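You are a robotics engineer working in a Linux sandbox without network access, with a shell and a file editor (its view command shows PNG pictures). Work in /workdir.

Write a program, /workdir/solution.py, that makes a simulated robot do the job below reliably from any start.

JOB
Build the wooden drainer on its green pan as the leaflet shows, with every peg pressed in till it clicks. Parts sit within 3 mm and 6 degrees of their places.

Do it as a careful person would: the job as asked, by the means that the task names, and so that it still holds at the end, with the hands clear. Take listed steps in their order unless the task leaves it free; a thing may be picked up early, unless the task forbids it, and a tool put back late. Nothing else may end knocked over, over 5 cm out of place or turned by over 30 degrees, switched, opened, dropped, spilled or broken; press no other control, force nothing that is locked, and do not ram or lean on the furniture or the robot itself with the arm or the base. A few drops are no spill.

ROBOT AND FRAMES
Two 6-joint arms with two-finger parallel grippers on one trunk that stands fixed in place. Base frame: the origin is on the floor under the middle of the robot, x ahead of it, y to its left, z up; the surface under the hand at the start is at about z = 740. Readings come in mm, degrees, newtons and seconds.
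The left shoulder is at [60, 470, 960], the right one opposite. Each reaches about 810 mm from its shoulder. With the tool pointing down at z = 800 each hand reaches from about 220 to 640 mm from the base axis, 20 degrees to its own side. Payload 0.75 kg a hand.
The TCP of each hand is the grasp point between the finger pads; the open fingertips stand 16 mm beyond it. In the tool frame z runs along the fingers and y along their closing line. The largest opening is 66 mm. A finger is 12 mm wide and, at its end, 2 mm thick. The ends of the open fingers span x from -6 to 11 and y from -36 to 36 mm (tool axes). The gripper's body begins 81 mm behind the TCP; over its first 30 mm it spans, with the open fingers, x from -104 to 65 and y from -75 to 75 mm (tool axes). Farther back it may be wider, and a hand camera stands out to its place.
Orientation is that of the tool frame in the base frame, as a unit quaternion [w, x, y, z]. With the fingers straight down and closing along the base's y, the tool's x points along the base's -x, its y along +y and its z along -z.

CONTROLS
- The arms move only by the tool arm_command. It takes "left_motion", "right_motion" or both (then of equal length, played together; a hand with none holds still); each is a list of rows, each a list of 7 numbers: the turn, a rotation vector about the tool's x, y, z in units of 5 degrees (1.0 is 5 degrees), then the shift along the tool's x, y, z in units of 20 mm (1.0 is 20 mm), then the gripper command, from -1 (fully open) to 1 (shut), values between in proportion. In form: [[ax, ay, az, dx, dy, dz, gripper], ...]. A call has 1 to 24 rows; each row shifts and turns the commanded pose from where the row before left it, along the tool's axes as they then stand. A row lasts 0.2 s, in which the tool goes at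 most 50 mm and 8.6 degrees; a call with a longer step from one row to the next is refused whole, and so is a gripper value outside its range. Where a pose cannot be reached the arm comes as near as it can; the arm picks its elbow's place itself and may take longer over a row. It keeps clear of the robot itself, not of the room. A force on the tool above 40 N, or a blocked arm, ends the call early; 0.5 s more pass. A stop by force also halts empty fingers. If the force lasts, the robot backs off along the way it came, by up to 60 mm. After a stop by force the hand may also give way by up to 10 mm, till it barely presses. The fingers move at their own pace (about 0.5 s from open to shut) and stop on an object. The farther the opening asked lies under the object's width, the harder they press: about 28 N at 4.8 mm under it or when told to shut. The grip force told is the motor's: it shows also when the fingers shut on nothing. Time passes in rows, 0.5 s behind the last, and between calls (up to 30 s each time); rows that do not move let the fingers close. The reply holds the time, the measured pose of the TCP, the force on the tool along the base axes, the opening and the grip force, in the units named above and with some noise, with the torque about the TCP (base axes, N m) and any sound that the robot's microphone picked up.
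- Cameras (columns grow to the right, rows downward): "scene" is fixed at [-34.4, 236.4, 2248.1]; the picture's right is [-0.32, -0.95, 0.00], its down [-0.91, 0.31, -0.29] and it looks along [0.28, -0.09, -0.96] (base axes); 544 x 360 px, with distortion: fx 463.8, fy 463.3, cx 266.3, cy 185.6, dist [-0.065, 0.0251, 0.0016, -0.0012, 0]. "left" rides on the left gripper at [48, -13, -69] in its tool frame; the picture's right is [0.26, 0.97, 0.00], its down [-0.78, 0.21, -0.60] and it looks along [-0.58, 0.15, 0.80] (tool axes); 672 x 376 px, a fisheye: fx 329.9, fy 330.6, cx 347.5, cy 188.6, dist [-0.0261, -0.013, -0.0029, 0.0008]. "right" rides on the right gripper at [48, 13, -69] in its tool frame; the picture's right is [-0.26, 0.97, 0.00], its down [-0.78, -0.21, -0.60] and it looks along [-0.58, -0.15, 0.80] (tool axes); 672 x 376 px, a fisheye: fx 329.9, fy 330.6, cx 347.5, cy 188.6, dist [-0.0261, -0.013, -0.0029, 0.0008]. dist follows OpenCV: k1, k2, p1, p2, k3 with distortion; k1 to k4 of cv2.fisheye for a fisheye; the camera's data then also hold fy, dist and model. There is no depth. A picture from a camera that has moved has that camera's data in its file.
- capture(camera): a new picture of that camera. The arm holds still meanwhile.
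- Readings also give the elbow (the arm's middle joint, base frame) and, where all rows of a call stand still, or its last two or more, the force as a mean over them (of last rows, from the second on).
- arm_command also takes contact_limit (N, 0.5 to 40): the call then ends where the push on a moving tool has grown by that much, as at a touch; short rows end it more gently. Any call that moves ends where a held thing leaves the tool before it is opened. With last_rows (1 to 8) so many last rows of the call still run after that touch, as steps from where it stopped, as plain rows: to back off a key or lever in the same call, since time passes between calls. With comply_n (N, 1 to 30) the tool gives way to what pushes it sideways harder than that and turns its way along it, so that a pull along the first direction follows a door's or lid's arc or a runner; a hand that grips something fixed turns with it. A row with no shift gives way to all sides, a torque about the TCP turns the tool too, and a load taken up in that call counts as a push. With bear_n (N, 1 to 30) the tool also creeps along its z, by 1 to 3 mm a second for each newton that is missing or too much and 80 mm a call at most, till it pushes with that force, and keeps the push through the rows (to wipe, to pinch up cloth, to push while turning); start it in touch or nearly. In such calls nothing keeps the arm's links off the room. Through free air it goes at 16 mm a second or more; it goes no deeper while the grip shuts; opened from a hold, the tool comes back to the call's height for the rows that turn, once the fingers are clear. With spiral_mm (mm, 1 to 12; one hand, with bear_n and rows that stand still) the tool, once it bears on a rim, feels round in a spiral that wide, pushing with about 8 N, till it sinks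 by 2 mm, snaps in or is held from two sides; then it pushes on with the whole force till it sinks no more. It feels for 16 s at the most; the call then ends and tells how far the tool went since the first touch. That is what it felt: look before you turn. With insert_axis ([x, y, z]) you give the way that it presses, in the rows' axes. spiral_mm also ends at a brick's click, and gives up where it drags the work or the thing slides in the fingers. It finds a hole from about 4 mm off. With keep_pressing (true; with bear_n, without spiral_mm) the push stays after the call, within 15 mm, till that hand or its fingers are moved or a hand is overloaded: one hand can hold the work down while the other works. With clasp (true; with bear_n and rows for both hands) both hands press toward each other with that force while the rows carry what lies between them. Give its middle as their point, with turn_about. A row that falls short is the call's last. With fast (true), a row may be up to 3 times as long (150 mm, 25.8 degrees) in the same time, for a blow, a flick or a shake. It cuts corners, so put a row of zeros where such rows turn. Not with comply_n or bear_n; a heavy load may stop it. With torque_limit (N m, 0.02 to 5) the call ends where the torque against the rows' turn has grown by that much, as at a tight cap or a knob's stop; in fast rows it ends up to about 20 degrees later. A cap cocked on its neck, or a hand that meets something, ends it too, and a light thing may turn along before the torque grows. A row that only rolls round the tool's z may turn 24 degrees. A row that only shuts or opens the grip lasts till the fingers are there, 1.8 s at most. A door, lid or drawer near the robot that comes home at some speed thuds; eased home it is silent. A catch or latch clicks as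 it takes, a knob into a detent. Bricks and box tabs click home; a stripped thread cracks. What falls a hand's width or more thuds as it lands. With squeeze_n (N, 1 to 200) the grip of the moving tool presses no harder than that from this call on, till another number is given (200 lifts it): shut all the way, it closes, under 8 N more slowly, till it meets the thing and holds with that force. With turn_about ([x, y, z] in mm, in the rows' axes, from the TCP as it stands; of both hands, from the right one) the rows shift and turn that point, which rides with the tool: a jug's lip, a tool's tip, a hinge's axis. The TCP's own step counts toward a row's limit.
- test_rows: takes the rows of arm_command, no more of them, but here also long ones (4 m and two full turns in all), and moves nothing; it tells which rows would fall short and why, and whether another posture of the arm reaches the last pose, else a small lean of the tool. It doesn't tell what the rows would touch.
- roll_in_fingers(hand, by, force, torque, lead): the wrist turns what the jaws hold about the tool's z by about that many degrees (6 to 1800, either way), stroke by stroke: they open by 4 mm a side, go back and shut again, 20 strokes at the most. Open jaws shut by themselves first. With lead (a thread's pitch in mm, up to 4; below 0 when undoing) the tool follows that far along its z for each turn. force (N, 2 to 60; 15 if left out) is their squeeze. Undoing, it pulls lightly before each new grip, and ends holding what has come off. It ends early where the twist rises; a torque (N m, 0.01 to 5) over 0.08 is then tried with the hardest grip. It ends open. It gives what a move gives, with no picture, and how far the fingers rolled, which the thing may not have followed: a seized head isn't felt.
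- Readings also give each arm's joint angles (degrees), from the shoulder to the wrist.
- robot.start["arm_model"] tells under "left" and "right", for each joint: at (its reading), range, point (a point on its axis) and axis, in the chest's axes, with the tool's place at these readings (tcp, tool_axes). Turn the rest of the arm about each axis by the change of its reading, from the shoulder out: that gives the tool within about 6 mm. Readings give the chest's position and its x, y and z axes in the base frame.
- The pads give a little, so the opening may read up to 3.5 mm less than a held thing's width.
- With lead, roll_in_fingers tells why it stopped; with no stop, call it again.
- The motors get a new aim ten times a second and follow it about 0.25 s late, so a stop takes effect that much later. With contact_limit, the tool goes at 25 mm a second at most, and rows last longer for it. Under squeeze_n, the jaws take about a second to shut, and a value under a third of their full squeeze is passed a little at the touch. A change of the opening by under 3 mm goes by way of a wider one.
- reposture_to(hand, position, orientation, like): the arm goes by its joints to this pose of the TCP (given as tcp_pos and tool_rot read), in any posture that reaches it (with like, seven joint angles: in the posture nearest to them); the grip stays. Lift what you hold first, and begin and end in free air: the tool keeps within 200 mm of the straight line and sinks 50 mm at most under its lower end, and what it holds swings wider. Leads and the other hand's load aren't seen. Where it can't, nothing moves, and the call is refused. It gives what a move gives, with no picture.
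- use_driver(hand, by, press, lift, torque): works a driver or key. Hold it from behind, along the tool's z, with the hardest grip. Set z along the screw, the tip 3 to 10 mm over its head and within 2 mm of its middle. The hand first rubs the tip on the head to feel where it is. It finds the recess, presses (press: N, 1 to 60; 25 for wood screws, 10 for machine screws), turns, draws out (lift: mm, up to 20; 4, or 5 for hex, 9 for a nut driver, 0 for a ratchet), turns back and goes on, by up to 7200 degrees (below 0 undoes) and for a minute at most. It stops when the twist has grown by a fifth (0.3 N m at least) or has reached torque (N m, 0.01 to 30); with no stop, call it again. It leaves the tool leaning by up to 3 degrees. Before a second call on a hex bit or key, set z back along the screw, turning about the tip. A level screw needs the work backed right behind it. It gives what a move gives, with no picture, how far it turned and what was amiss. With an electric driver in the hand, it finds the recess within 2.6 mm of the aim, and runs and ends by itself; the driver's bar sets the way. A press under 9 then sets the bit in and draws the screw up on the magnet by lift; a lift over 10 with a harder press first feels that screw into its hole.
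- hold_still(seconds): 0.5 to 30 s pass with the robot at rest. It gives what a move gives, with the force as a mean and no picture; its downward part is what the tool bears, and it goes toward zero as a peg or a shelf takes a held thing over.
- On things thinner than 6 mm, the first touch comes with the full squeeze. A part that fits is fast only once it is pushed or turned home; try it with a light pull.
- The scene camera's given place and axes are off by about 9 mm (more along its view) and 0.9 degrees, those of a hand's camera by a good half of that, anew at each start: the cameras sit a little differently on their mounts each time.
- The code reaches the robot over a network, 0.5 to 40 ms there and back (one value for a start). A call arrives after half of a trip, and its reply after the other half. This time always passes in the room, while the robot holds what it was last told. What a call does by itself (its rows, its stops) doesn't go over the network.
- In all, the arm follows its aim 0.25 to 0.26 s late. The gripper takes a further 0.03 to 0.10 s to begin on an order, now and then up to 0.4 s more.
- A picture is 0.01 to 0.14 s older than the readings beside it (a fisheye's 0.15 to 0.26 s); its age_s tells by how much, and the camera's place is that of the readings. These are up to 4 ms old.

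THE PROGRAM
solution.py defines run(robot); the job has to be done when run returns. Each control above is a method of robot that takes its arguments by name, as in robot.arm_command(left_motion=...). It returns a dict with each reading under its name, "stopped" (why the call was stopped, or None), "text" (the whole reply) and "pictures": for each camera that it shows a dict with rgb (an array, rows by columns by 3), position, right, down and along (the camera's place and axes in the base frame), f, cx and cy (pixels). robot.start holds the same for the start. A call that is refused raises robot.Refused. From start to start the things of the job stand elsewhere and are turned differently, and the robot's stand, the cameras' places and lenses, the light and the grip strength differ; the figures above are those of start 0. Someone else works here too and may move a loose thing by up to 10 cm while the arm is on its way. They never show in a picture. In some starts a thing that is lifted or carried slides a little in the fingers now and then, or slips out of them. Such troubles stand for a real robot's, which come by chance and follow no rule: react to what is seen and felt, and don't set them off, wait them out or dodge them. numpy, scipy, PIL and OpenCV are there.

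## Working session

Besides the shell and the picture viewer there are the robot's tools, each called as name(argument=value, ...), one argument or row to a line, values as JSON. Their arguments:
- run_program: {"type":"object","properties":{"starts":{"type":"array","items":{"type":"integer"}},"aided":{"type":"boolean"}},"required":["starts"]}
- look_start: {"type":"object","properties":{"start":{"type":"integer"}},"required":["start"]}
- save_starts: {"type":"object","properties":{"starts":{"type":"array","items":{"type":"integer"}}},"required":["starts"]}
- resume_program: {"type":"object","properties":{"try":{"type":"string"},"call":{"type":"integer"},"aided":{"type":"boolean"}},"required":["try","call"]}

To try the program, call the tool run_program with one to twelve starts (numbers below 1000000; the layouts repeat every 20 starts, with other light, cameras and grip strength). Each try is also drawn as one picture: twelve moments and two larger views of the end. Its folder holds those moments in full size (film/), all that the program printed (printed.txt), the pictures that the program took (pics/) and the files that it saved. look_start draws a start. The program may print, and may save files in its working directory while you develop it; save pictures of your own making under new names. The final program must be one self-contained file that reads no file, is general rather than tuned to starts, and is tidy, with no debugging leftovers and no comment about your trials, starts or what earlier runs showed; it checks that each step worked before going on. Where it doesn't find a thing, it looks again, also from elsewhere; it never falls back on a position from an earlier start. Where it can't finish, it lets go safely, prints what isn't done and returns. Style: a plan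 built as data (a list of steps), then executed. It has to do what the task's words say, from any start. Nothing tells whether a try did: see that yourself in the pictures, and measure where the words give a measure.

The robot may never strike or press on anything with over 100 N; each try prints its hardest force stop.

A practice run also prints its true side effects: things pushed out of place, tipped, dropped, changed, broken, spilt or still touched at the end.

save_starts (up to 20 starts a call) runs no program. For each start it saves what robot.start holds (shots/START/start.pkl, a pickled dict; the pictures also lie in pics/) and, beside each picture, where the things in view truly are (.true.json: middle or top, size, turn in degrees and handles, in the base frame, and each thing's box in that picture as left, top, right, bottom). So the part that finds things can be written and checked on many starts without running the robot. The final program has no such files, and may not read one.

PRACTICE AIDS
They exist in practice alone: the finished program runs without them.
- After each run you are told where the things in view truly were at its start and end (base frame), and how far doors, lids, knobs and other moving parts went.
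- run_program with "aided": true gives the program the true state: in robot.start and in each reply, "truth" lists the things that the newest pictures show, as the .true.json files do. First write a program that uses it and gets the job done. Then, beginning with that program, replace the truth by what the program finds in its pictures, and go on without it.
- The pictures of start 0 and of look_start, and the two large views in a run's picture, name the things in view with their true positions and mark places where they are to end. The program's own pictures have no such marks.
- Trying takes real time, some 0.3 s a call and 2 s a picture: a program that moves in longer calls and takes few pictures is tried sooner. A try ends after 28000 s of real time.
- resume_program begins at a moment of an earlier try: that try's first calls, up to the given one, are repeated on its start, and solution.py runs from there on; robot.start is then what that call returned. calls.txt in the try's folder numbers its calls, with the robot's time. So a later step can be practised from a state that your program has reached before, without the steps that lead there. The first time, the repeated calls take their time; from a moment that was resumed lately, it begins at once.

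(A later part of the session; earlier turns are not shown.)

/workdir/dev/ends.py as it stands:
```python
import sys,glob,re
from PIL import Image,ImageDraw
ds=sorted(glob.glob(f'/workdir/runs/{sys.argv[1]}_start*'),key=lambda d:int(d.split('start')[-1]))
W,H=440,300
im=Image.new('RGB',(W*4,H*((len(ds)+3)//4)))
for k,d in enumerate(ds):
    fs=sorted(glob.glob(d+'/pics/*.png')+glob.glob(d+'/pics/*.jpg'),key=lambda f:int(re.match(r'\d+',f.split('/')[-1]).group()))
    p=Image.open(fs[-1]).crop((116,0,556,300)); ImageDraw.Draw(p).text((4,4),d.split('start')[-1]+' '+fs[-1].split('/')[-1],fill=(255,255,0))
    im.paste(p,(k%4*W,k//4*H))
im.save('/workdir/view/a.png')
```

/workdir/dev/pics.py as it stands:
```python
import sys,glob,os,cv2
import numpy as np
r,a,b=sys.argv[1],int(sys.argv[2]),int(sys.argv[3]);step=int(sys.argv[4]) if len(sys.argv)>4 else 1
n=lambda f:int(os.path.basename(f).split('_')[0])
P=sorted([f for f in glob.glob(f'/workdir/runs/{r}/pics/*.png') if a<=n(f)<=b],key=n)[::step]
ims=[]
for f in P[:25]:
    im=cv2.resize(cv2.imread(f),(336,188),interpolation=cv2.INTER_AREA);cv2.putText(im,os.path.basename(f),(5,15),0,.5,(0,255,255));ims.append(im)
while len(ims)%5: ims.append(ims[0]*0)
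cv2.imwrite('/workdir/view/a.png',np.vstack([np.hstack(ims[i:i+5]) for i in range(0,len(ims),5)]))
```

run_program(
  starts=[137,138,139,140,141,142,143,144,145,147],
)

```text
start 137: the program ran to its end; ended at 2000 s after 1312 calls; force stops 0; side effects: none; picture: runs/040_start137/film.png
truly, at the start (base frame, mm): green drainer pan middle [570.0, 74.0, 747.0], turned -88.0 degrees; notched bearer middle [547.0, 361.0, 761.0], turned -84.0 degrees; notched bearer middle [580.0, 274.0, 749.0], turned 89.0 degrees; plate rail middle [498.0, 513.0, 760.0], turned -3.0 degrees; plate rail middle [542.0, 411.0, 760.0], turned 6.0 degrees; glass rail middle [537.0, 461.0, 760.0], turned 6.0 degrees; cream cutlery pot middle [642.0, -377.0, 790.0], turned 159.0 degrees; green pot divider middle [625.0, -198.0, 798.0], turned -90.0 degrees; short drainer peg middle [420.0, -168.0, 786.0], turned -90.0 degrees; short drainer peg middle [420.0, -214.0, 786.0], turned -90.0 degrees; short drainer peg middle [420.0, -260.0, 786.0], turned -90.0 degrees; short drainer peg middle [420.0, -306.0, 786.0], turned -90.0 degrees; short drainer peg middle [420.0, -352.0, 786.0], turned -90.0 degrees; short drainer peg middle [468.0, -168.0, 786.0], turned -90.0 degrees; short drainer peg middle [468.0, -214.0, 786.0], turned -90.0 degrees; short drainer peg middle [468.0, -260.0, 786.0], turned -90.0 degrees
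truly, at the end (base frame, mm): green drainer pan middle [558.0, 67.0, 747.0], turned -90.0 degrees; notched bearer middle [558.0, 197.0, 758.0], turned -90.0 degrees; notched bearer middle [559.0, 7.0, 758.0], turned -90.0 degrees; plate rail middle [497.0, 101.0, 765.0], turned -90.0 degrees; plate rail middle [558.0, 102.0, 765.0], turned -90.0 degrees; glass rail middle [620.0, 102.0, 765.0], turned -90.0 degrees; cream cutlery pot middle [558.0, -65.0, 787.0], turned 90.0 degrees; green pot divider middle [558.0, -65.0, 799.0], turned -90.0 degrees; short drainer peg middle [558.0, 174.0, 801.0], turned 47.0 degrees; short drainer peg middle [558.0, 138.0, 801.0], turned -50.0 degrees; short drainer peg middle [558.0, 102.0, 801.0], turned 30.0 degrees; short drainer peg middle [558.0, 65.0, 801.0], turned -134.0 degrees; short drainer peg middle [558.0, 30.0, 801.0], turned -60.0 degrees; short drainer peg middle [497.0, 173.0, 801.0], turned 30.0 degrees; short drainer peg middle [497.0, 137.0, 801.0], turned 70.0 degrees; short drainer peg middle [497.0, 101.0, 801.0], turned -61.0 degrees
find the bearers and rails: not found: rail
The drainer is built.

start 138: the program ran to its end; ended at 1686 s after 1178 calls; force stops 0; side effects: none; picture: runs/040_start138/film.png
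truly, at the start (base frame, mm): green drainer pan middle [471.0, 114.0, 747.0], turned -89.0 degrees; notched bearer middle [298.0, 290.0, 758.0], turned 8.0 degrees; notched bearer middle [435.0, 346.0, 761.0], turned -93.0 degrees; plate rail middle [501.0, 671.0, 752.0], turned -150.0 degrees; plate rail middle [441.0, 445.0, 760.0], turned -3.0 degrees; glass rail middle [407.0, 495.0, 760.0], turned 175.0 degrees; cream cutlery pot middle [352.0, -408.0, 782.0], turned 81.0 degrees; green pot divider middle [525.0, -148.0, 798.0], turned -90.0 degrees; short drainer peg middle [320.0, -118.0, 786.0], turned -90.0 degrees; short drainer peg middle [320.0, -164.0, 786.0], turned -90.0 degrees; short drainer peg middle [320.0, -210.0, 786.0], turned -90.0 degrees; short drainer peg middle [320.0, -256.0, 786.0], turned -90.0 degrees; short drainer peg middle [320.0, -302.0, 786.0], turned -90.0 degrees; short drainer peg middle [368.0, -118.0, 786.0], turned -90.0 degrees; short drainer peg middle [368.0, -164.0, 786.0], turned -90.0 degrees; short drainer peg middle [368.0, -210.0, 786.0], turned -90.0 degrees
truly, at the end (base frame, mm): green drainer pan middle [471.0, 114.0, 747.0], turned -89.0 degrees; notched bearer middle [468.0, 244.0, 758.0], turned 91.0 degrees; notched bearer middle [472.0, 54.0, 758.0], turned -89.0 degrees; plate rail middle [408.0, 148.0, 765.0], turned 91.0 degrees; plate rail middle [470.0, 149.0, 765.0], turned -89.0 degrees; glass rail middle [532.0, 150.0, 765.0], turned 91.0 degrees; cream cutlery pot middle [474.0, -19.0, 787.0], turned -89.0 degrees; green pot divider middle [473.0, -19.0, 799.0], turned -89.0 degrees; short drainer peg middle [468.0, 221.0, 801.0], turned -62.0 degrees; short drainer peg middle [469.0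, 185.0, 801.0], turned -88.0 degrees; short drainer peg middle [470.0, 149.0, 801.0], turned -67.0 degrees; short drainer peg middle [470.0, 113.0, 801.0], turned -100.0 degrees; short drainer peg middle [471.0, 76.0, 801.0], turned -178.0 degrees; short drainer peg middle [406.0, 220.0, 801.0], turned -47.0 degrees; short drainer peg middle [407.0, 184.0, 801.0], turned 164.0 degrees; short drainer peg middle [408.0, 148.0, 801.0], turned 91.0 degrees
fit the peg 3 of the middle rail: no way is found to take the short peg to its place
The drainer is built.

start 139: the program ran to its end; ended at 1795 s after 1148 calls; force stops 1, the hardest at 52 N; side effects: none; picture: runs/040_start139/film.png
truly, at the start (base frame, mm): green drainer pan middle [452.0, 115.0, 747.0], turned -95.0 degrees; notched bearer middle [532.0, 419.0, 761.0], turned -84.0 degrees; notched bearer middle [388.0, 342.0, 761.0], turned 100.0 degrees; plate rail middle [557.0, 672.0, 752.0], turned 126.0 degrees; plate rail middle [494.0, 453.0, 760.0], turned 8.0 degrees; glass rail middle [414.0, 501.0, 760.0], turned 7.0 degrees; cream cutlery pot middle [600.0, -307.0, 789.0], turned 42.0 degrees; green pot divider middle [525.0, -148.0, 798.0], turned -90.0 degrees; short drainer peg middle [320.0, -118.0, 786.0], turned -90.0 degrees; short drainer peg middle [320.0, -164.0, 786.0], turned -90.0 degrees; short drainer peg middle [320.0, -210.0, 786.0], turned -90.0 degrees; short drainer peg middle [320.0, -256.0, 786.0], turned -90.0 degrees; short drainer peg middle [320.0, -302.0, 786.0], turned -90.0 degrees; short drainer peg middle [368.0, -118.0, 786.0], turned -90.0 degrees; short drainer peg middle [368.0, -164.0, 786.0], turned -90.0 degrees; short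 drainer peg middle [368.0, -210.0, 786.0], turned -90.0 degrees
truly, at the end (base frame, mm): green drainer pan middle [452.0, 115.0, 747.0], turned -95.0 degrees; notched bearer middle [446.0, 54.0, 758.0], turned -95.0 degrees; notched bearer middle [463.0, 244.0, 758.0], turned 85.0 degrees; plate rail middle [393.0, 154.0, 765.0], turned 85.0 degrees; plate rail middle [455.0, 149.0, 765.0], turned -95.0 degrees; glass rail middle [517.0, 143.0, 765.0], turned -95.0 degrees; cream cutlery pot middle [440.0, -17.0, 787.0], turned 85.0 degrees; green pot divider middle [440.0, -17.0, 799.0], turned -95.0 degrees; short drainer peg middle [461.0, 221.0, 801.0], turned -69.0 degrees; short drainer peg middle [458.0, 185.0, 801.0], turned 56.0 degrees; short drainer peg middle [455.0, 149.0, 801.0], turned 129.0 degrees; short drainer peg middle [452.0, 113.0, 801.0], turned -50.0 degrees; short drainer peg middle [449.0, 77.0, 801.0], turned 23.0 degrees; short drainer peg middle [399.0, 226.0, 801.0], turned -95.0 degrees; short drainer peg middle [396.0, 190.0, 801.0], turned 159.0 degrees; short drainer peg middle [393.0, 154.0, 801.0], turned -17.0 degrees
fit the bearer 1: the left arm was stopped in row 5 (left hand): the force on the tool passed its limit at 52 N (the readings are from after the stop); the commanded pose is now the measured one
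fit the peg 3 of the middle rail: the short peg is not where it was
The drainer is built.

start 140: the program ran to its end; ended at 1597 s after 1160 calls; force stops 0; side effects: none; picture: runs/040_start140/film.png
truly, at the start (base frame, mm): green drainer pan middle [444.0, 112.0, 747.0], turned -95.0 degrees; notched bearer middle [476.0, 428.0, 761.0], turned -94.0 degrees; notched bearer middle [408.0, 361.0, 761.0], turned -93.0 degrees; plate rail middle [398.0, 640.0, 757.0], turned -141.0 degrees; plate rail middle [296.0, 154.0, 752.0], turned -90.0 degrees; glass rail middle [416.0, 510.0, 760.0], turned -3.0 degrees; cream cutlery pot middle [558.0, -278.0, 790.0], turned -12.0 degrees; green pot divider middle [525.0, -148.0, 798.0], turned -90.0 degrees; short drainer peg middle [320.0, -118.0, 786.0], turned -90.0 degrees; short drainer peg middle [320.0, -164.0, 786.0], turned -90.0 degrees; short drainer peg middle [320.0, -210.0, 786.0], turned -90.0 degrees; short drainer peg middle [320.0, -256.0, 786.0], turned -90.0 degrees; short drainer peg middle [320.0, -302.0, 786.0], turned -90.0 degrees; short drainer peg middle [368.0, -118.0, 786.0], turned -90.0 degrees; short drainer peg middle [368.0, -164.0, 786.0], turned -90.0 degrees; short drainer peg middle [368.0, -210.0, 786.0], turned -90.0 degrees
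truly, at the end (base frame, mm): green drainer pan middle [444.0, 112.0, 747.0], turned -95.0 degrees; notched bearer middle [438.0, 52.0, 758.0], turned -95.0 degrees; notched bearer middle [455.0, 241.0, 758.0], turned -95.0 degrees; plate rail middle [385.0, 151.0, 765.0], turned 85.0 degrees; plate rail middle [447.0, 146.0, 765.0], turned -95.0 degrees; glass rail middle [508.0, 141.0, 765.0], turned -95.0 degrees; cream cutlery pot middle [432.0, -20.0, 787.0], turned -95.0 degrees; green pot divider middle [431.0, -19.0, 799.0], turned -95.0 degrees; short drainer peg middle [453.0, 218.0, 801.0], turned -66.0 degrees; short drainer peg middle [450.0, 182.0, 801.0], turned -93.0 degrees; short drainer peg middle [447.0, 146.0, 801.0], turned -20.0 degrees; short drainer peg middle [443.0, 110.0, 801.0], turned -4.0 degrees; short drainer peg middle [440.0, 74.0, 801.0], turned -158.0 degrees; short drainer peg middle [391.0, 223.0, 801.0], turned -156.0 degrees; short drainer peg middle [388.0, 187.0, 801.0], turned 25.0 degrees; short drainer peg middle [385.0, 152.0, 801.0], turned 55.0 degrees
The drainer is built.

start 141: the program ran to its end; ended at 1396 s after 1054 calls; force stops 0; side effects: none; picture: runs/040_start141/film.png
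truly, at the start (base frame, mm): green drainer pan middle [470.0, 18.0, 747.0], turned -87.0 degrees; notched bearer middle [301.0, 206.0, 760.0], turned -14.0 degrees; notched bearer middle [500.0, 237.0, 761.0], turned 91.0 degrees; plate rail middle [491.0, 492.0, 750.0], turned -10.0 degrees; plate rail middle [448.0, 340.0, 760.0], turned -2.0 degrees; glass rail middle [450.0, 390.0, 760.0], turned -2.0 degrees; cream cutlery pot middle [566.0, -409.0, 790.0], turned 144.0 degrees; green pot divider middle [525.0, -248.0, 798.0], turned -90.0 degrees; short drainer peg middle [320.0, -218.0, 786.0], turned -90.0 degrees; short drainer peg middle [320.0, -264.0, 786.0], turned -90.0 degrees; short drainer peg middle [320.0, -310.0, 786.0], turned -90.0 degrees; short drainer peg middle [320.0, -356.0, 786.0], turned -90.0 degrees; short drainer peg middle [320.0, -402.0, 786.0], turned -90.0 degrees; short drainer peg middle [368.0, -218.0, 786.0], turned -90.0 degrees; short drainer peg middle [368.0, -264.0, 786.0], turned -90.0 degrees; short drainer peg middle [368.0, -310.0, 786.0], turned -90.0 degrees
truly, at the end (base frame, mm): green drainer pan middle [454.0, 14.0, 747.0], turned -87.0 degrees; notched bearer middle [448.0, 143.0, 758.0], turned 93.0 degrees; notched bearer middle [457.0, -47.0, 758.0], turned 93.0 degrees; plate rail middle [391.0, 46.0, 765.0], turned 93.0 degrees; plate rail middle [452.0, 48.0, 765.0], turned -87.0 degrees; glass rail middle [514.0, 51.0, 765.0], turned 93.0 degrees; cream cutlery pot middle [459.0, -119.0, 787.0], turned 93.0 degrees; green pot divider middle [459.0, -119.0, 799.0], turned -87.0 degrees; short drainer peg middle [449.0, 120.0, 801.0], turned 17.0 degrees; short drainer peg middle [451.0, 84.0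, 801.0], turned -14.0 degrees; short drainer peg middle [452.0, 48.0, 801.0], turned 4.0 degrees; short drainer peg middle [454.0, 12.0, 801.0], turned 31.0 degrees; short drainer peg middle [455.0, -24.0, 801.0], turned 16.0 degrees; short drainer peg middle [388.0, 117.0, 801.0], turned -41.0 degrees; short drainer peg middle [390.0, 81.0, 801.0], turned -58.0 degrees; short drainer peg middle [391.0, 46.0, 801.0], turned -57.0 degrees
fit the glass rail: the glass rail has slipped out of the left hand
fit the glass rail: the glass rail is not where it was
The drainer is built.

start 142: the program ran to its end; ended at 1864 s after 1284 calls; force stops 0; side effects: none; picture: runs/040_start142/film.png
truly, at the start (base frame, mm): green drainer pan middle [513.0, 119.0, 747.0], turned 86.0 degrees; notched bearer middle [532.0, 399.0, 761.0], turned -96.0 degrees; notched bearer middle [527.0, 349.0, 761.0], turned -96.0 degrees; plate rail middle [495.0, 567.0, 760.0], turned -19.0 degrees; plate rail middle [537.0, 448.0, 760.0], turned -6.0 degrees; glass rail middle [541.0, 498.0, 760.0], turned -6.0 degrees; cream cutlery pot middle [602.0, -359.0, 788.0], turned -136.0 degrees; green pot divider middle [625.0, -148.0, 798.0], turned -90.0 degrees; short drainer peg middle [420.0, -118.0, 786.0], turned -90.0 degrees; short drainer peg middle [420.0, -164.0, 786.0], turned -90.0 degrees; short drainer peg middle [420.0, -210.0, 786.0], turned -90.0 degrees; short drainer peg middle [420.0, -256.0, 786.0], turned -90.0 degrees; short drainer peg middle [420.0, -302.0, 786.0], turned -90.0 degrees; short drainer peg middle [468.0, -118.0, 786.0], turned -90.0 degrees; short drainer peg middle [468.0, -164.0, 786.0], turned -90.0 degrees;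 short drainer peg middle [468.0, -210.0, 786.0], turned -90.0 degrees
truly, at the end (base frame, mm): green drainer pan middle [505.0, 116.0, 747.0], turned 86.0 degrees; notched bearer middle [510.0, 176.0, 758.0], turned -94.0 degrees; notched bearer middle [495.0, -14.0, 758.0], turned 86.0 degrees; plate rail middle [564.0, 76.0, 765.0], turned -94.0 degrees; plate rail middle [502.0, 81.0, 765.0], turned -94.0 degrees; glass rail middle [441.0, 86.0, 765.0], turned -94.0 degrees; cream cutlery pot middle [515.0, 248.0, 787.0], turned -94.0 degrees; green pot divider middle [514.0, 247.0, 799.0], turned 86.0 degrees; short drainer peg middle [496.0, 9.0, 801.0], turned -65.0 degrees; short drainer peg middle [499.0, 45.0, 802.0], turned -2.0 degrees; short drainer peg middle [502.0, 81.0, 801.0], turned 115.0 degrees; short drainer peg middle [505.0, 117.0, 801.0], turned 85.0 degrees; short drainer peg middle [508.0, 153.0, 801.0], turned 103.0 degrees; short drainer peg middle [558.0, 4.0, 801.0], turned -82.0 degrees; short drainer peg middle [561.0, 40.0, 801.0], turned -93.0 degrees; short drainer peg middle [564.0, 76.0, 801.0], turned 84.0 degrees
The drainer is built.

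start 143: the program ran to its end; ended at 1500 s after 1057 calls; force stops 0; side effects: none; picture: runs/040_start143/film.png
truly, at the start (base frame, mm): green drainer pan middle [460.0, 70.0, 747.0], turned -90.0 degrees; notched bearer middle [511.0, 309.0, 761.0], turned -62.0 degrees; notched bearer middle [488.0, 697.0, 753.0], turned 130.0 degrees; plate rail middle [440.0, 500.0, 760.0], turned 0.0 degrees; plate rail middle [440.0, 400.0, 760.0], turned 0.0 degrees; glass rail middle [440.0, 450.0, 760.0], turned 0.0 degrees; cream cutlery pot middle [488.0, -440.0, 782.0], turned 120.0 degrees; green pot divider middle [525.0, -198.0, 798.0], turned -90.0 degrees; short drainer peg middle [320.0, -168.0, 786.0], turned -90.0 degrees; short drainer peg middle [320.0, -214.0, 786.0], turned -90.0 degrees; short drainer peg middle [320.0, -260.0, 786.0], turned -90.0 degrees; short drainer peg middle [320.0, -306.0, 786.0], turned -90.0 degrees; short drainer peg middle [320.0, -352.0, 786.0], turned -90.0 degrees; short drainer peg middle [368.0, -168.0, 786.0], turned -90.0 degrees; short drainer peg middle [368.0, -214.0, 786.0], turned -90.0 degrees; short drainer peg middle [368.0, -260.0, 786.0], turned -90.0 degrees
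truly, at the end (base frame, mm): green drainer pan middle [460.0, 70.0, 747.0], turned -90.0 degrees; notched bearer middle [460.0, 200.0, 758.0], turned -90.0 degrees; notched bearer middle [460.0, 10.0, 758.0], turned 90.0 degrees; plate rail middle [398.0, 105.0, 765.0], turned -90.0 degrees; plate rail middle [460.0, 105.0, 765.0], turned -90.0 degrees; glass rail middle [522.0, 105.0, 765.0], turned -90.0 degrees; cream cutlery pot middle [460.0, -63.0, 787.0], turned 90.0 degrees; green pot divider middle [460.0, -63.0, 799.0], turned -90.0 degrees; short drainer peg middle [460.0, 177.0, 801.0], turned -92.0 degrees; short drainer peg middle [460.0, 141.0, 801.0], turned 58.0 degrees; short drainer peg middle [460.0, 105.0, 801.0], turned 58.0 degrees; short drainer peg middle [459.0, 69.0, 801.0], turned -152.0 degrees; short drainer peg middle [459.0, 33.0, 801.0], turned -151.0 degrees; short drainer peg middle [398.0, 177.0, 801.0], turned 38.0 degrees; short drainer peg middle [398.0, 141.0, 801.0], turned 60.0 degrees; short drainer peg middle [398.0, 105.0, 801.0], turned -132.0 degrees
The drainer is built.

start 144: the program ran to its end; ended at 1410 s after 1002 calls; force stops 0; side effects: none; picture: runs/040_start144/film.png
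truly, at the start (base frame, mm): green drainer pan middle [574.0, -30.0, 747.0], turned -90.0 degrees; notched bearer middle [598.0, 243.0, 761.0], turned -94.0 degrees; notched bearer middle [424.0, -42.0, 753.0], turned 6.0 degrees; plate rail middle [593.0, 405.0, 760.0], turned -173.0 degrees; plate rail middle [602.0, 292.0, 760.0], turned -4.0 degrees; glass rail middle [606.0, 342.0, 760.0], turned -4.0 degrees; cream cutlery pot middle [692.0, -472.0, 790.0], turned -113.0 degrees; green pot divider middle [675.0, -298.0, 798.0], turned -90.0 degrees; short drainer peg middle [470.0, -268.0, 786.0], turned -90.0 degrees; short drainer peg middle [470.0, -314.0, 786.0], turned -90.0 degrees; short drainer peg middle [470.0, -360.0, 786.0], turned -90.0 degrees; short drainer peg middle [470.0, -406.0, 786.0], turned -90.0 degrees; short drainer peg middle [470.0, -452.0, 786.0], turned -90.0 degrees; short drainer peg middle [518.0, -268.0, 786.0], turned -90.0 degrees; short drainer peg middle [518.0, -314.0, 786.0], turned -90.0 degrees; short drainer peg middle [518.0, -360.0, 786.0], turned -90.0 degrees
truly, at the end (base frame, mm): green drainer pan middle [562.0, -19.0, 747.0], turned -88.0 degrees; notched bearer middle [564.0, -79.0, 758.0], turned 92.0 degrees; notched bearer middle [559.0, 111.0, 758.0], turned 92.0 degrees; plate rail middle [500.0, 14.0, 765.0], turned 92.0 degrees; plate rail middle [561.0, 16.0, 765.0], turned -88.0 degrees; glass rail middle [623.0, 17.0, 765.0], turned -88.0 degrees; cream cutlery pot middle [565.0, -151.0, 787.0], turned -88.0 degrees; green pot divider middle [565.0, -150.0, 799.0], turned -88.0 degrees; short drainer peg middle [559.0, 88.0, 801.0], turned -121.0 degrees; short drainer peg middle [560.0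, 51.0, 801.0], turned -102.0 degrees; short drainer peg middle [561.0, 15.0, 801.0], turned -58.0 degrees; short drainer peg middle [562.0, -20.0, 801.0], turned -43.0 degrees; short drainer peg middle [563.0, -57.0, 801.0], turned -28.0 degrees; short drainer peg middle [498.0, 86.0, 801.0], turned -61.0 degrees; short drainer peg middle [499.0, 50.0, 801.0], turned -42.0 degrees; short drainer peg middle [500.0, 14.0, 801.0], turned -42.0 degrees
The drainer is built.

start 145: the program ran to its end; ended at 1914 s after 1301 calls; force stops 0; side effects: none; picture: runs/040_start145/film.png
truly, at the start (base frame, mm): green drainer pan middle [509.0, 118.0, 747.0], turned -83.0 degrees; notched bearer middle [547.0, 407.0, 761.0], turned 87.0 degrees; notched bearer middle [509.0, 361.0, 761.0], turned -86.0 degrees; plate rail middle [495.0, 560.0, 760.0], turned 4.0 degrees; plate rail middle [340.0, 228.0, 752.0], turned -83.0 degrees; glass rail middle [429.0, 460.0, 760.0], turned 12.0 degrees; cream cutlery pot middle [564.0, -329.0, 790.0], turned 28.0 degrees; green pot divider middle [575.0, -148.0, 798.0], turned -90.0 degrees; short drainer peg middle [370.0, -118.0, 786.0], turned -90.0 degrees; short drainer peg middle [370.0, -164.0, 786.0], turned -90.0 degrees; short drainer peg middle [370.0, -210.0, 786.0], turned -90.0 degrees; short drainer peg middle [370.0, -256.0, 786.0], turned -90.0 degrees; short drainer peg middle [370.0, -302.0, 786.0], turned -90.0 degrees; short drainer peg middle [418.0, -118.0, 786.0], turned -90.0 degrees; short drainer peg middle [418.0, -164.0, 786.0], turned -90.0 degrees; short drainer peg middle [418.0, -210.0, 786.0], turned -90.0 degrees
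truly, at the end (base frame, mm): green drainer pan middle [509.0, 118.0, 747.0], turned -83.0 degrees; notched bearer middle [516.0, 58.0, 758.0], turned 97.0 degrees; notched bearer middle [493.0, 247.0, 758.0], turned -83.0 degrees; plate rail middle [443.0, 144.0, 765.0], turned -83.0 degrees; plate rail middle [504.0, 153.0, 765.0], turned -83.0 degrees; glass rail middle [566.0, 160.0, 765.0], turned -83.0 degrees; cream cutlery pot middle [525.0, -14.0, 787.0], turned -83.0 degrees; green pot divider middle [525.0, -13.0, 799.0], turned -83.0 degrees; short drainer peg middle [495.0, 224.0, 801.0], turned -69.0 degrees; short drainer peg middle [500.0, 189.0, 801.0], turned 37.0 degrees; short drainer peg middle [504.0, 153.0, 801.0], turned -113.0 degrees; short drainer peg middle [509.0, 117.0, 801.0], turned -38.0 degrees; short drainer peg middle [513.0, 82.0, 801.0], turned 82.0 degrees; short drainer peg middle [434.0, 216.0, 801.0], turned -158.0 degrees; short drainer peg middle [438.0, 180.0, 801.0], turned 52.0 degrees; short drainer peg middle [443.0, 144.0, 801.0], turned 98.0 degrees
The drainer is built.

start 147: the program ran to its end; ended at 1392 s after 1028 calls; force stops 3, the hardest at 40 N; side effects: none; picture: runs/040_start147/film.png
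truly, at the start (base frame, mm): green drainer pan middle [554.0, 15.0, 747.0], turned -89.0 degrees; notched bearer middle [549.0, 289.0, 761.0], turned 96.0 degrees; notched bearer middle [566.0, 235.0, 761.0], turned 97.0 degrees; plate rail middle [531.0, 484.0, 757.0], turned -170.0 degrees; plate rail middle [548.0, 353.0, 760.0], turned 4.0 degrees; glass rail middle [544.0, 403.0, 760.0], turned 4.0 degrees; cream cutlery pot middle [488.0, -508.0, 782.0], turned -127.0 degrees; green pot divider middle [625.0, -248.0, 798.0], turned -90.0 degrees; short drainer peg middle [420.0, -218.0, 786.0], turned -90.0 degrees; short drainer peg middle [420.0, -264.0, 786.0], turned -90.0 degrees; short drainer peg middle [420.0, -310.0, 786.0], turned -90.0 degrees; short drainer peg middle [420.0, -356.0, 786.0], turned -90.0 degrees; short drainer peg middle [420.0, -402.0, 786.0], turned -90.0 degrees; short drainer peg middle [468.0, -218.0, 786.0], turned -90.0 degrees; short drainer peg middle [468.0, -264.0, 786.0], turned -90.0 degrees; short drainer peg middle [468.0, -310.0, 786.0], turned -90.0 degrees
truly, at the end (base frame, mm): green drainer pan middle [544.0, 8.0, 747.0], turned -90.0 degrees; notched bearer middle [545.0, -53.0, 758.0], turned -90.0 degrees; notched bearer middle [545.0, 137.0, 758.0], turned 90.0 degrees; plate rail middle [483.0, 42.0, 765.0], turned 90.0 degrees; plate rail middle [544.0, 42.0, 765.0], turned -90.0 degrees; glass rail middle [606.0, 42.0, 765.0], turned -90.0 degrees; cream cutlery pot middle [544.0, -124.0, 787.0], turned -90.0 degrees; green pot divider middle [543.0, -124.0, 799.0], turned -90.0 degrees; short drainer peg middle [544.0, 114.0, 801.0], turned 134.0 degrees; short drainer peg middle [544.0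, 77.0, 801.0], turned -29.0 degrees; short drainer peg middle [544.0, 42.0, 801.0], turned -75.0 degrees; short drainer peg middle [544.0, 6.0, 801.0], turned -44.0 degrees; short drainer peg middle [544.0, -30.0, 801.0], turned -44.0 degrees; short drainer peg middle [483.0, 113.0, 801.0], turned -86.0 degrees; short drainer peg middle [483.0, 78.0, 801.0], turned -61.0 degrees; short drainer peg middle [483.0, 42.0, 801.0], turned -43.0 degrees
The peg 3 of the glass rail is pressed all the way in, but no click was heard.
The drainer is built.
```

```bash
cd /workdir && python dev/ends.py 040; grep -v "capture$\|arm_command$" runs/040_start147/calls.txt | head; grep -v "capture$\|arm_command$" runs/040_start139/calls.txt | head -5; sed -n 1,30p src/e_arm.py | grep -n "heard" -B3 -A3
```

```text
10-
11-
12-class Body:
13:    """The robot's controls, with the newest readings and whether a click was heard."""
14-
15-    def __init__(self, robot):
16:        self.robot, self.readings, self.heard_click = robot, dict(robot.start), False
17-
18-    def call(self, control, **arguments):
19-        reply = getattr(self.robot, control)(**arguments)
20-        self.readings.update(reply)
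21:        self.heard_click |= any(sound in reply["text"] for sound in ("snap", "click"))
22-        return reply
23-
24-
```

View /workdir/view/a.png

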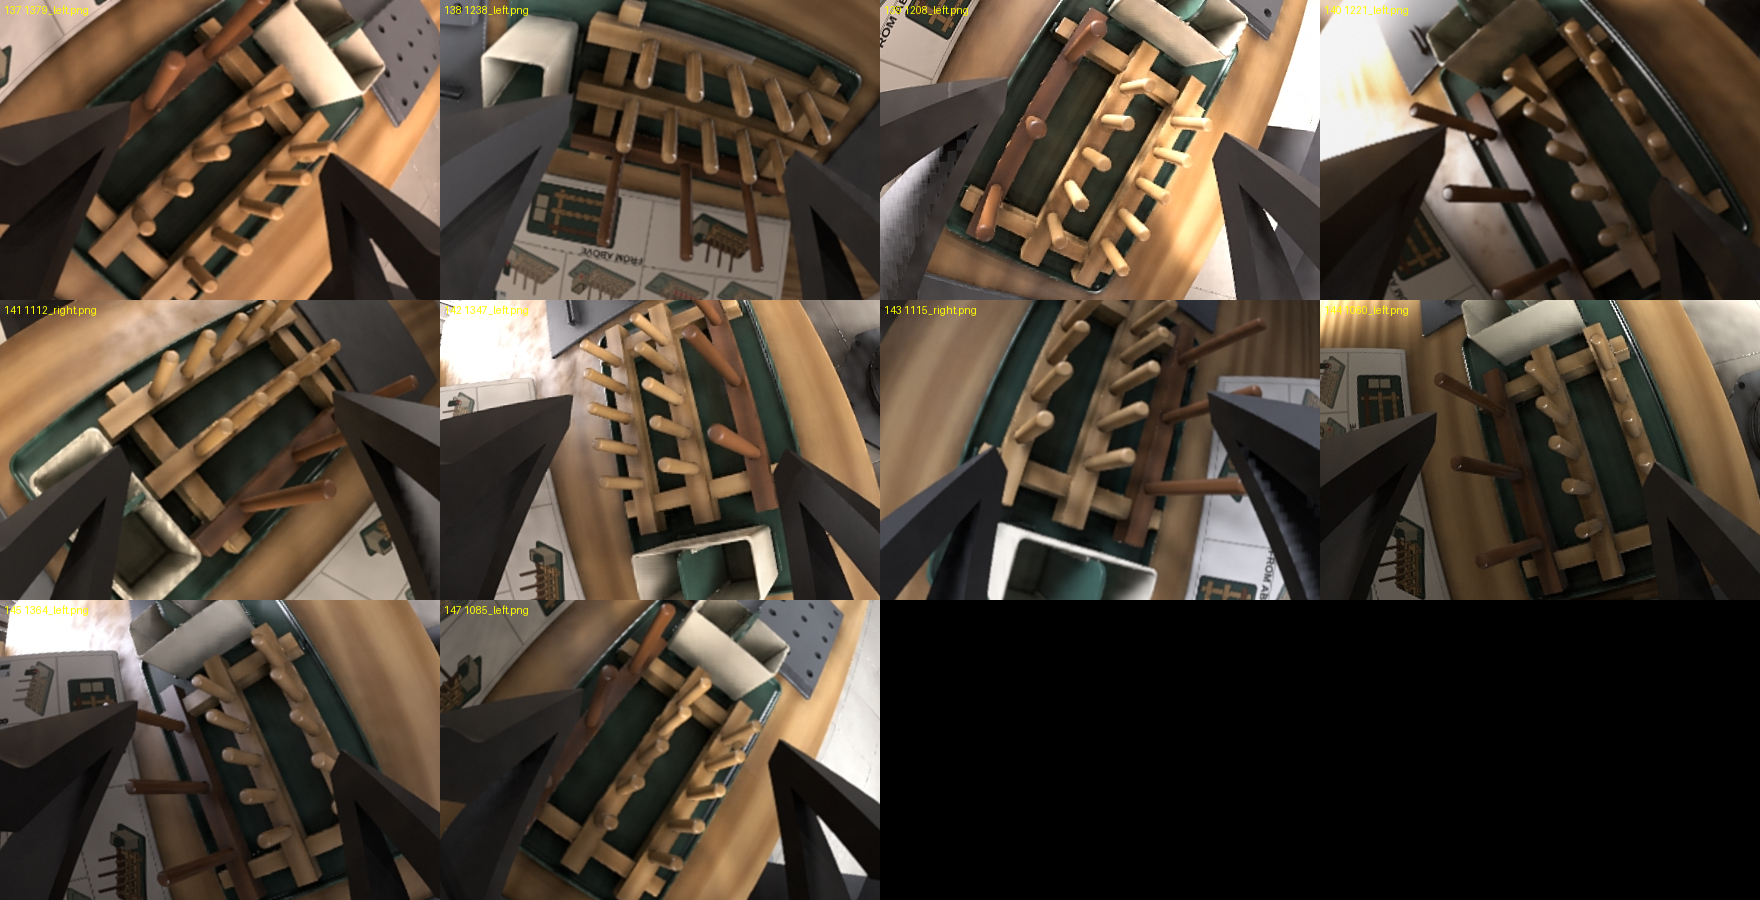

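View /workdir/runs/040_start147/film.png

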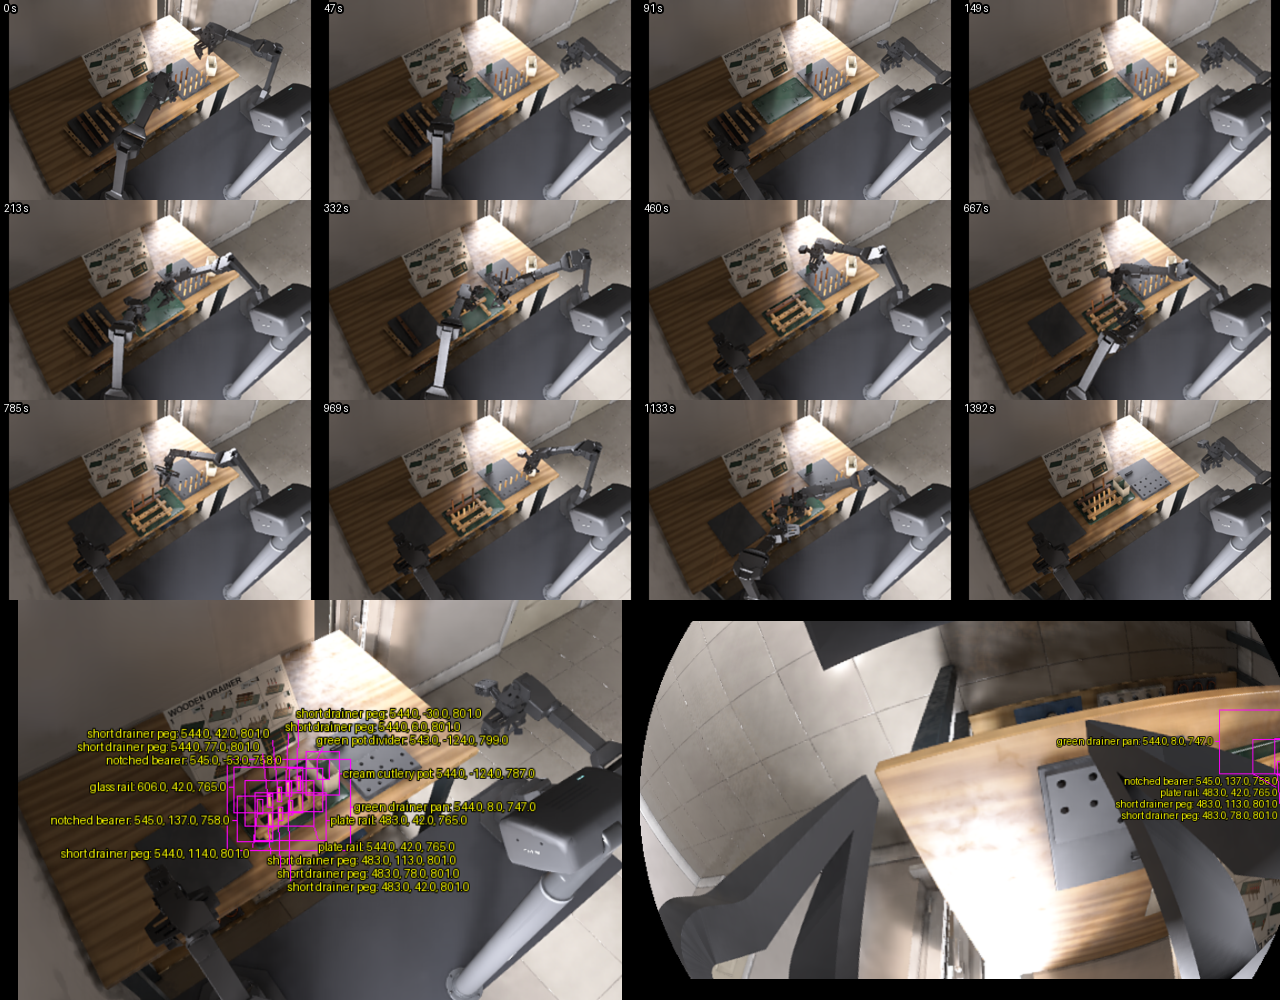

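```bash
cd /workdir && ls dev/x_*; grep -n "def experiment" -A28 runs/025_*/solution.py | cut -c1-260 | head -50; awk '$2>735 && $2<790' runs/040_start147/calls.txt | awk '{printf "%s:%s%s ",$1,$2,substr($4,1,1)}'; echo; ls runs/040_start139/pics | grep png | sort -n | sed -n 48,75p | tr '\n' ' '; python dev/pics.py 040_start139 112 160
```

```text
dev/x_drop.py
dev/x_exp.py
dev/x_resume.py
dev/x_s.py
dev/x_survey.py
dev/x_tip.py
2345:def experiment(robot):
2346-    r,n,title=open('/workdir/dev/resume.txt').read().strip().split(' ',2);DBG.n=int(n)
2347-    now=robot.start;robot.start=pickle.load(open(f"/workdir/shots/{int(r.split('start')[1])%20}/start.pkl",'rb'))
2348-    B=Builder(robot);S=B.scene;S.body.readings.update(now)
2349-    d=pickle.load(open(f'/workdir/runs/{r}/ov/{n}.pkl','rb'));d=dict(d[-1],arms=d[0]['arms']);load_state(S,d);S.furnish()
2350-    plan=make_plan(B);k=[i for i,s in enumerate(plan) if title in s.title][0]
2351-    for s in plan[:k]:
2352-        if s.title.startswith('fit'):
2353-            seat=s.arguments[0];seat.thing=min((t for t in S.things if t.shape is seat.shape),key=lambda t:norm((t.world()-seat.pose())[:3,3]));seat.thing.seated=True;seat.clicked=seat.shape.round
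2354-    import glob;k0=min(int(os.path.basename(f)[:-4]) for f in glob.glob(f'/workdir/runs/{r}/ov/*.pkl') if int(os.path.basename(f)[:-4])>26)
2355-    B.pan_place=B.planner.near_wall()[:3,3]+pickle.load(open(f'/workdir/runs/{r}/ov/{k0}.pkl','rb'))[-1]['frames'][S.belief.frames.index(S.pan)]['local'][:3,3]-S.pan.local[:3,3]
2356-    seat=plan[k].arguments[0];seat.thing=t=min((t for t in S.things if t.shape is seat.shape),key=lambda t:norm((t.world()-seat.pose())[:3,3]))
2357-    def tell(w):
2358-        S.capture(arm);T=DBG.last['truth'];builtins.print(w,[(x['name'][:7],x['centre'],x['tilt']) for x in T if norm(np.array(x['centre'][:2])-(450,125))<35])
2359-    o=min([o for a in S.arms for o in B.planner.options(t,t.world(),a,grasps(t.shape)[:19],35)],key=lambda o:o.cost);arm=o.arm
2360-    t.relabel(o.turned);B.seize(arm,t,o.grasp,EZ,26);tell('gripped')
2361-    arm.follow(arm.line_to(shifted(arm.tool.world(),6*EZ)),.1,NO_FORCE);tell('lifted')
2362-    B.wiggle(arm,seat,6,1.5);tell('wiggled')
2363-    arm.follow(arm.line_to(shifted(arm.tool.world(),8*EZ)),.1,NO_FORCE);tell('lifted')
2364-    B.lower(arm,seat,0,9);tell('pushed');builtins.print(S.body.heard_click);B.release(arm,seat.parent.thing)
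2365-
513:738.0a 514:738.0c 515:743.2a 516:743.2c 517:745.1a 518:745.2c 519:746.9a 520:746.9c 521:748.1a 522:749.2a 523:751.6a 524:751.6c 525:751.7c 526:756.8a 527:761.0a 528:761.0c 529:765.6a 530:765.6c 531:767.3a 532:767.4c 533:769.0a 534:769.0c 535:770.1a 536:771.2a 537:772.4a 538:774.7a 539:774.7c 540:774.8c 541:779.4a 542:784.8a 543:786.9a 544:787.0c 
147_left.png 151_left.png 153_left.png 156_left.png 158_left.png 161_left.png 163_left.png 165_left.png 168_left.png 171_left.png 173_left.png 175_left.png 177_left.png 179_left.png 187_left.png 189_left.png 191_left.png 195_left.png 200_right.png 201_left.png 203_right.png 204_left.png 206_right.png 207_left.png 209_right.png 210_left.png 212_right.png 213_left.png 
```

View /workdir/view/a.png

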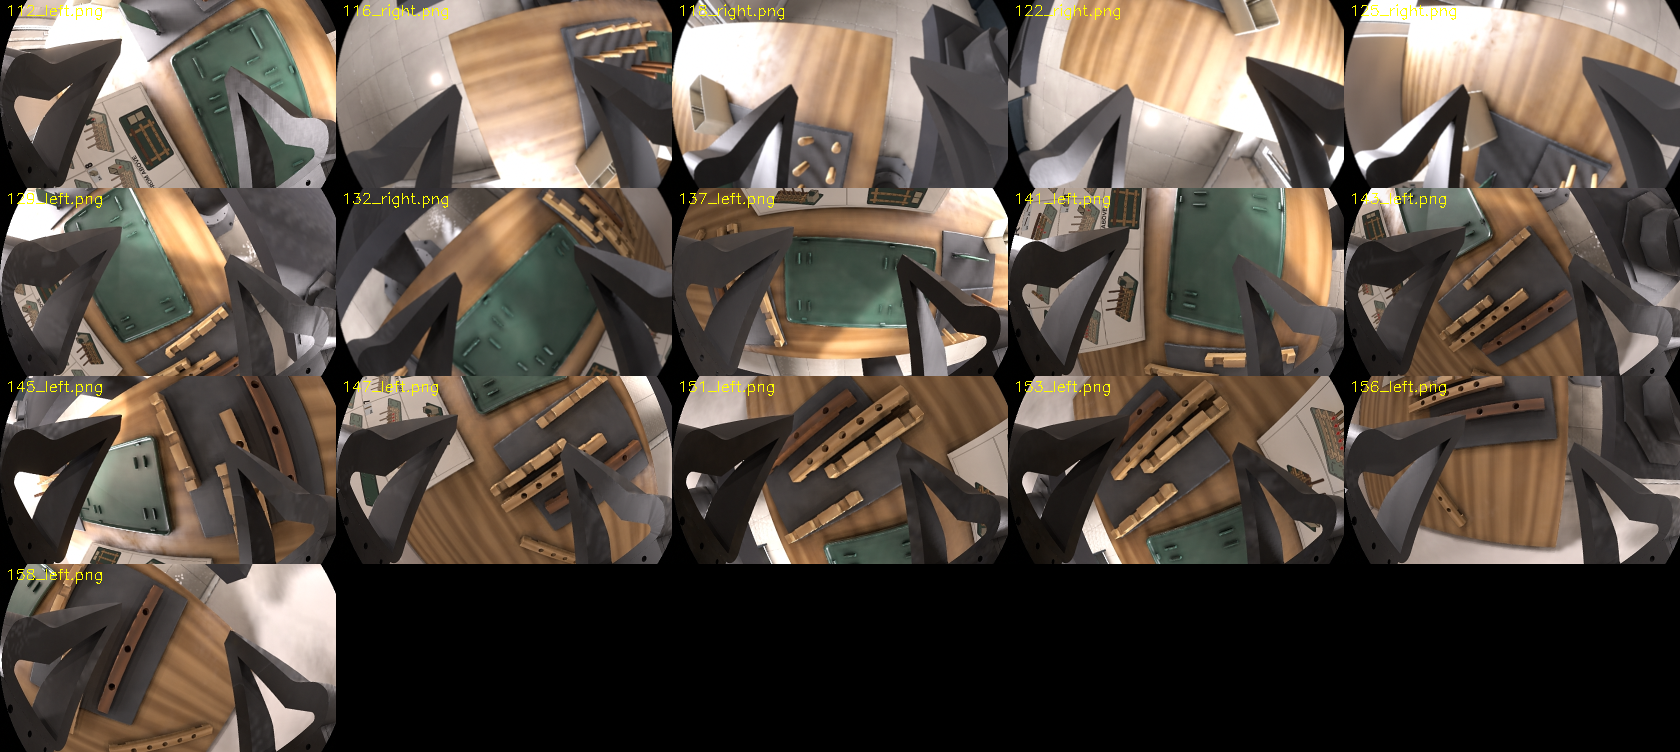

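```bash
cd /workdir && cmp solution.py bak/solution_040.py && echo same && wc -l solution.py && ls && ls src dev && ls runs | tail -15
```

```text
same
2409 solution.py
bak
data
dev
pics
runs
shots
solution.py
src
start0
view
dev:
brief.py
build.py
cal.py
cal1.py
cal2.py
cal3.py
cal4.py
cal5.py
cam.py
debug.py
det0.py
det1.py
det2.py
dims.py
divcheck.py
divlog.py
drawing.py
drift.py
drop.txt
droplog.py
ed.py
ends.py
ex_base.py
fake.py
fallen.py
fing0.py
kin0.py
kin1.py
kin2.py
lg.sh
lib.py
lint.py
meas.py
meas37.py
mouth.py
mouth2.py
ov.py
pegs.py
pegsc.py
pics.py
plan0.py
plans.py
potplan.py
potx.py
potzoom.py
rails.py
rails2.py
rect.py
resume.txt
sheet.py
smoke.py
state.py
stiff.py
summ.py
tip.txt
tipped.py
top.py
tr.py
tr.sh
truecam.py
x_drop.py
x_exp.py
x_resume.py
x_s.py
x_survey.py
x_tip.py

src:
a_geometry.py
b_shapes.py
c_view.py
d_belief.py
e_arm.py
f_fit.py
g_scene.py
h_grasps.py
i_planner.py
j_looking.py
k_handling.py
l_plan.py
039_start14
039_start16
039_start19
039_start2
039_start7
040_start137
040_start138
040_start139
040_start140
040_start141
040_start142
040_start143
040_start144
040_start145
040_start147
```

```bash
cd /workdir && cat runs/040_start147/printed.txt | tail -40; echo ------; cat runs/040_start139/printed.txt | tail -40; ls runs/040_start147
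```

```text
The peg 3 of the glass rail is pressed all the way in, but no click was heard.
The drainer is built.
------
fit the bearer 1: the left arm was stopped in row 5 (left hand): the force on the tool passed its limit at 52 N (the readings are from after the stop); the commanded pose is now the measured one
fit the peg 3 of the middle rail: the short peg is not where it was
The drainer is built.
calls.txt
film
film.png
pics
printed.txt
solution.py
```

```bash
cd /workdir && sed -n 495,530p runs/040_start147/calls.txt | cut -c1-330; wc -l runs/040_start147/calls.txt
```

```text
495 714.2 s arm_command
496 714.3 s capture
497 716.1 s arm_command
498 716.1 s capture
499 717.9 s arm_command
500 718.8 s arm_command
501 720.8 s arm_command
502 722.1 s arm_command
503 722.1 s capture
504 725.5 s arm_command
505 725.5 s capture
506 727.4 s arm_command
507 727.4 s capture
508 729.1 s arm_command
509 729.1 s capture
510 730.3 s arm_command
511 732.5 s arm_command
512 732.5 s capture
513 738.0 s arm_command
514 738.0 s capture
515 743.2 s arm_command
516 743.2 s capture
517 745.1 s arm_command
518 745.2 s capture
519 746.9 s arm_command
520 746.9 s capture
521 748.1 s arm_command
522 749.2 s arm_command
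523 751.6 s arm_command
524 751.6 s capture
525 751.7 s capture
526 756.8 s arm_command
527 761.0 s arm_command
528 761.0 s capture
529 765.6 s arm_command
530 765.6 s capture
1028 runs/040_start147/calls.txt
```

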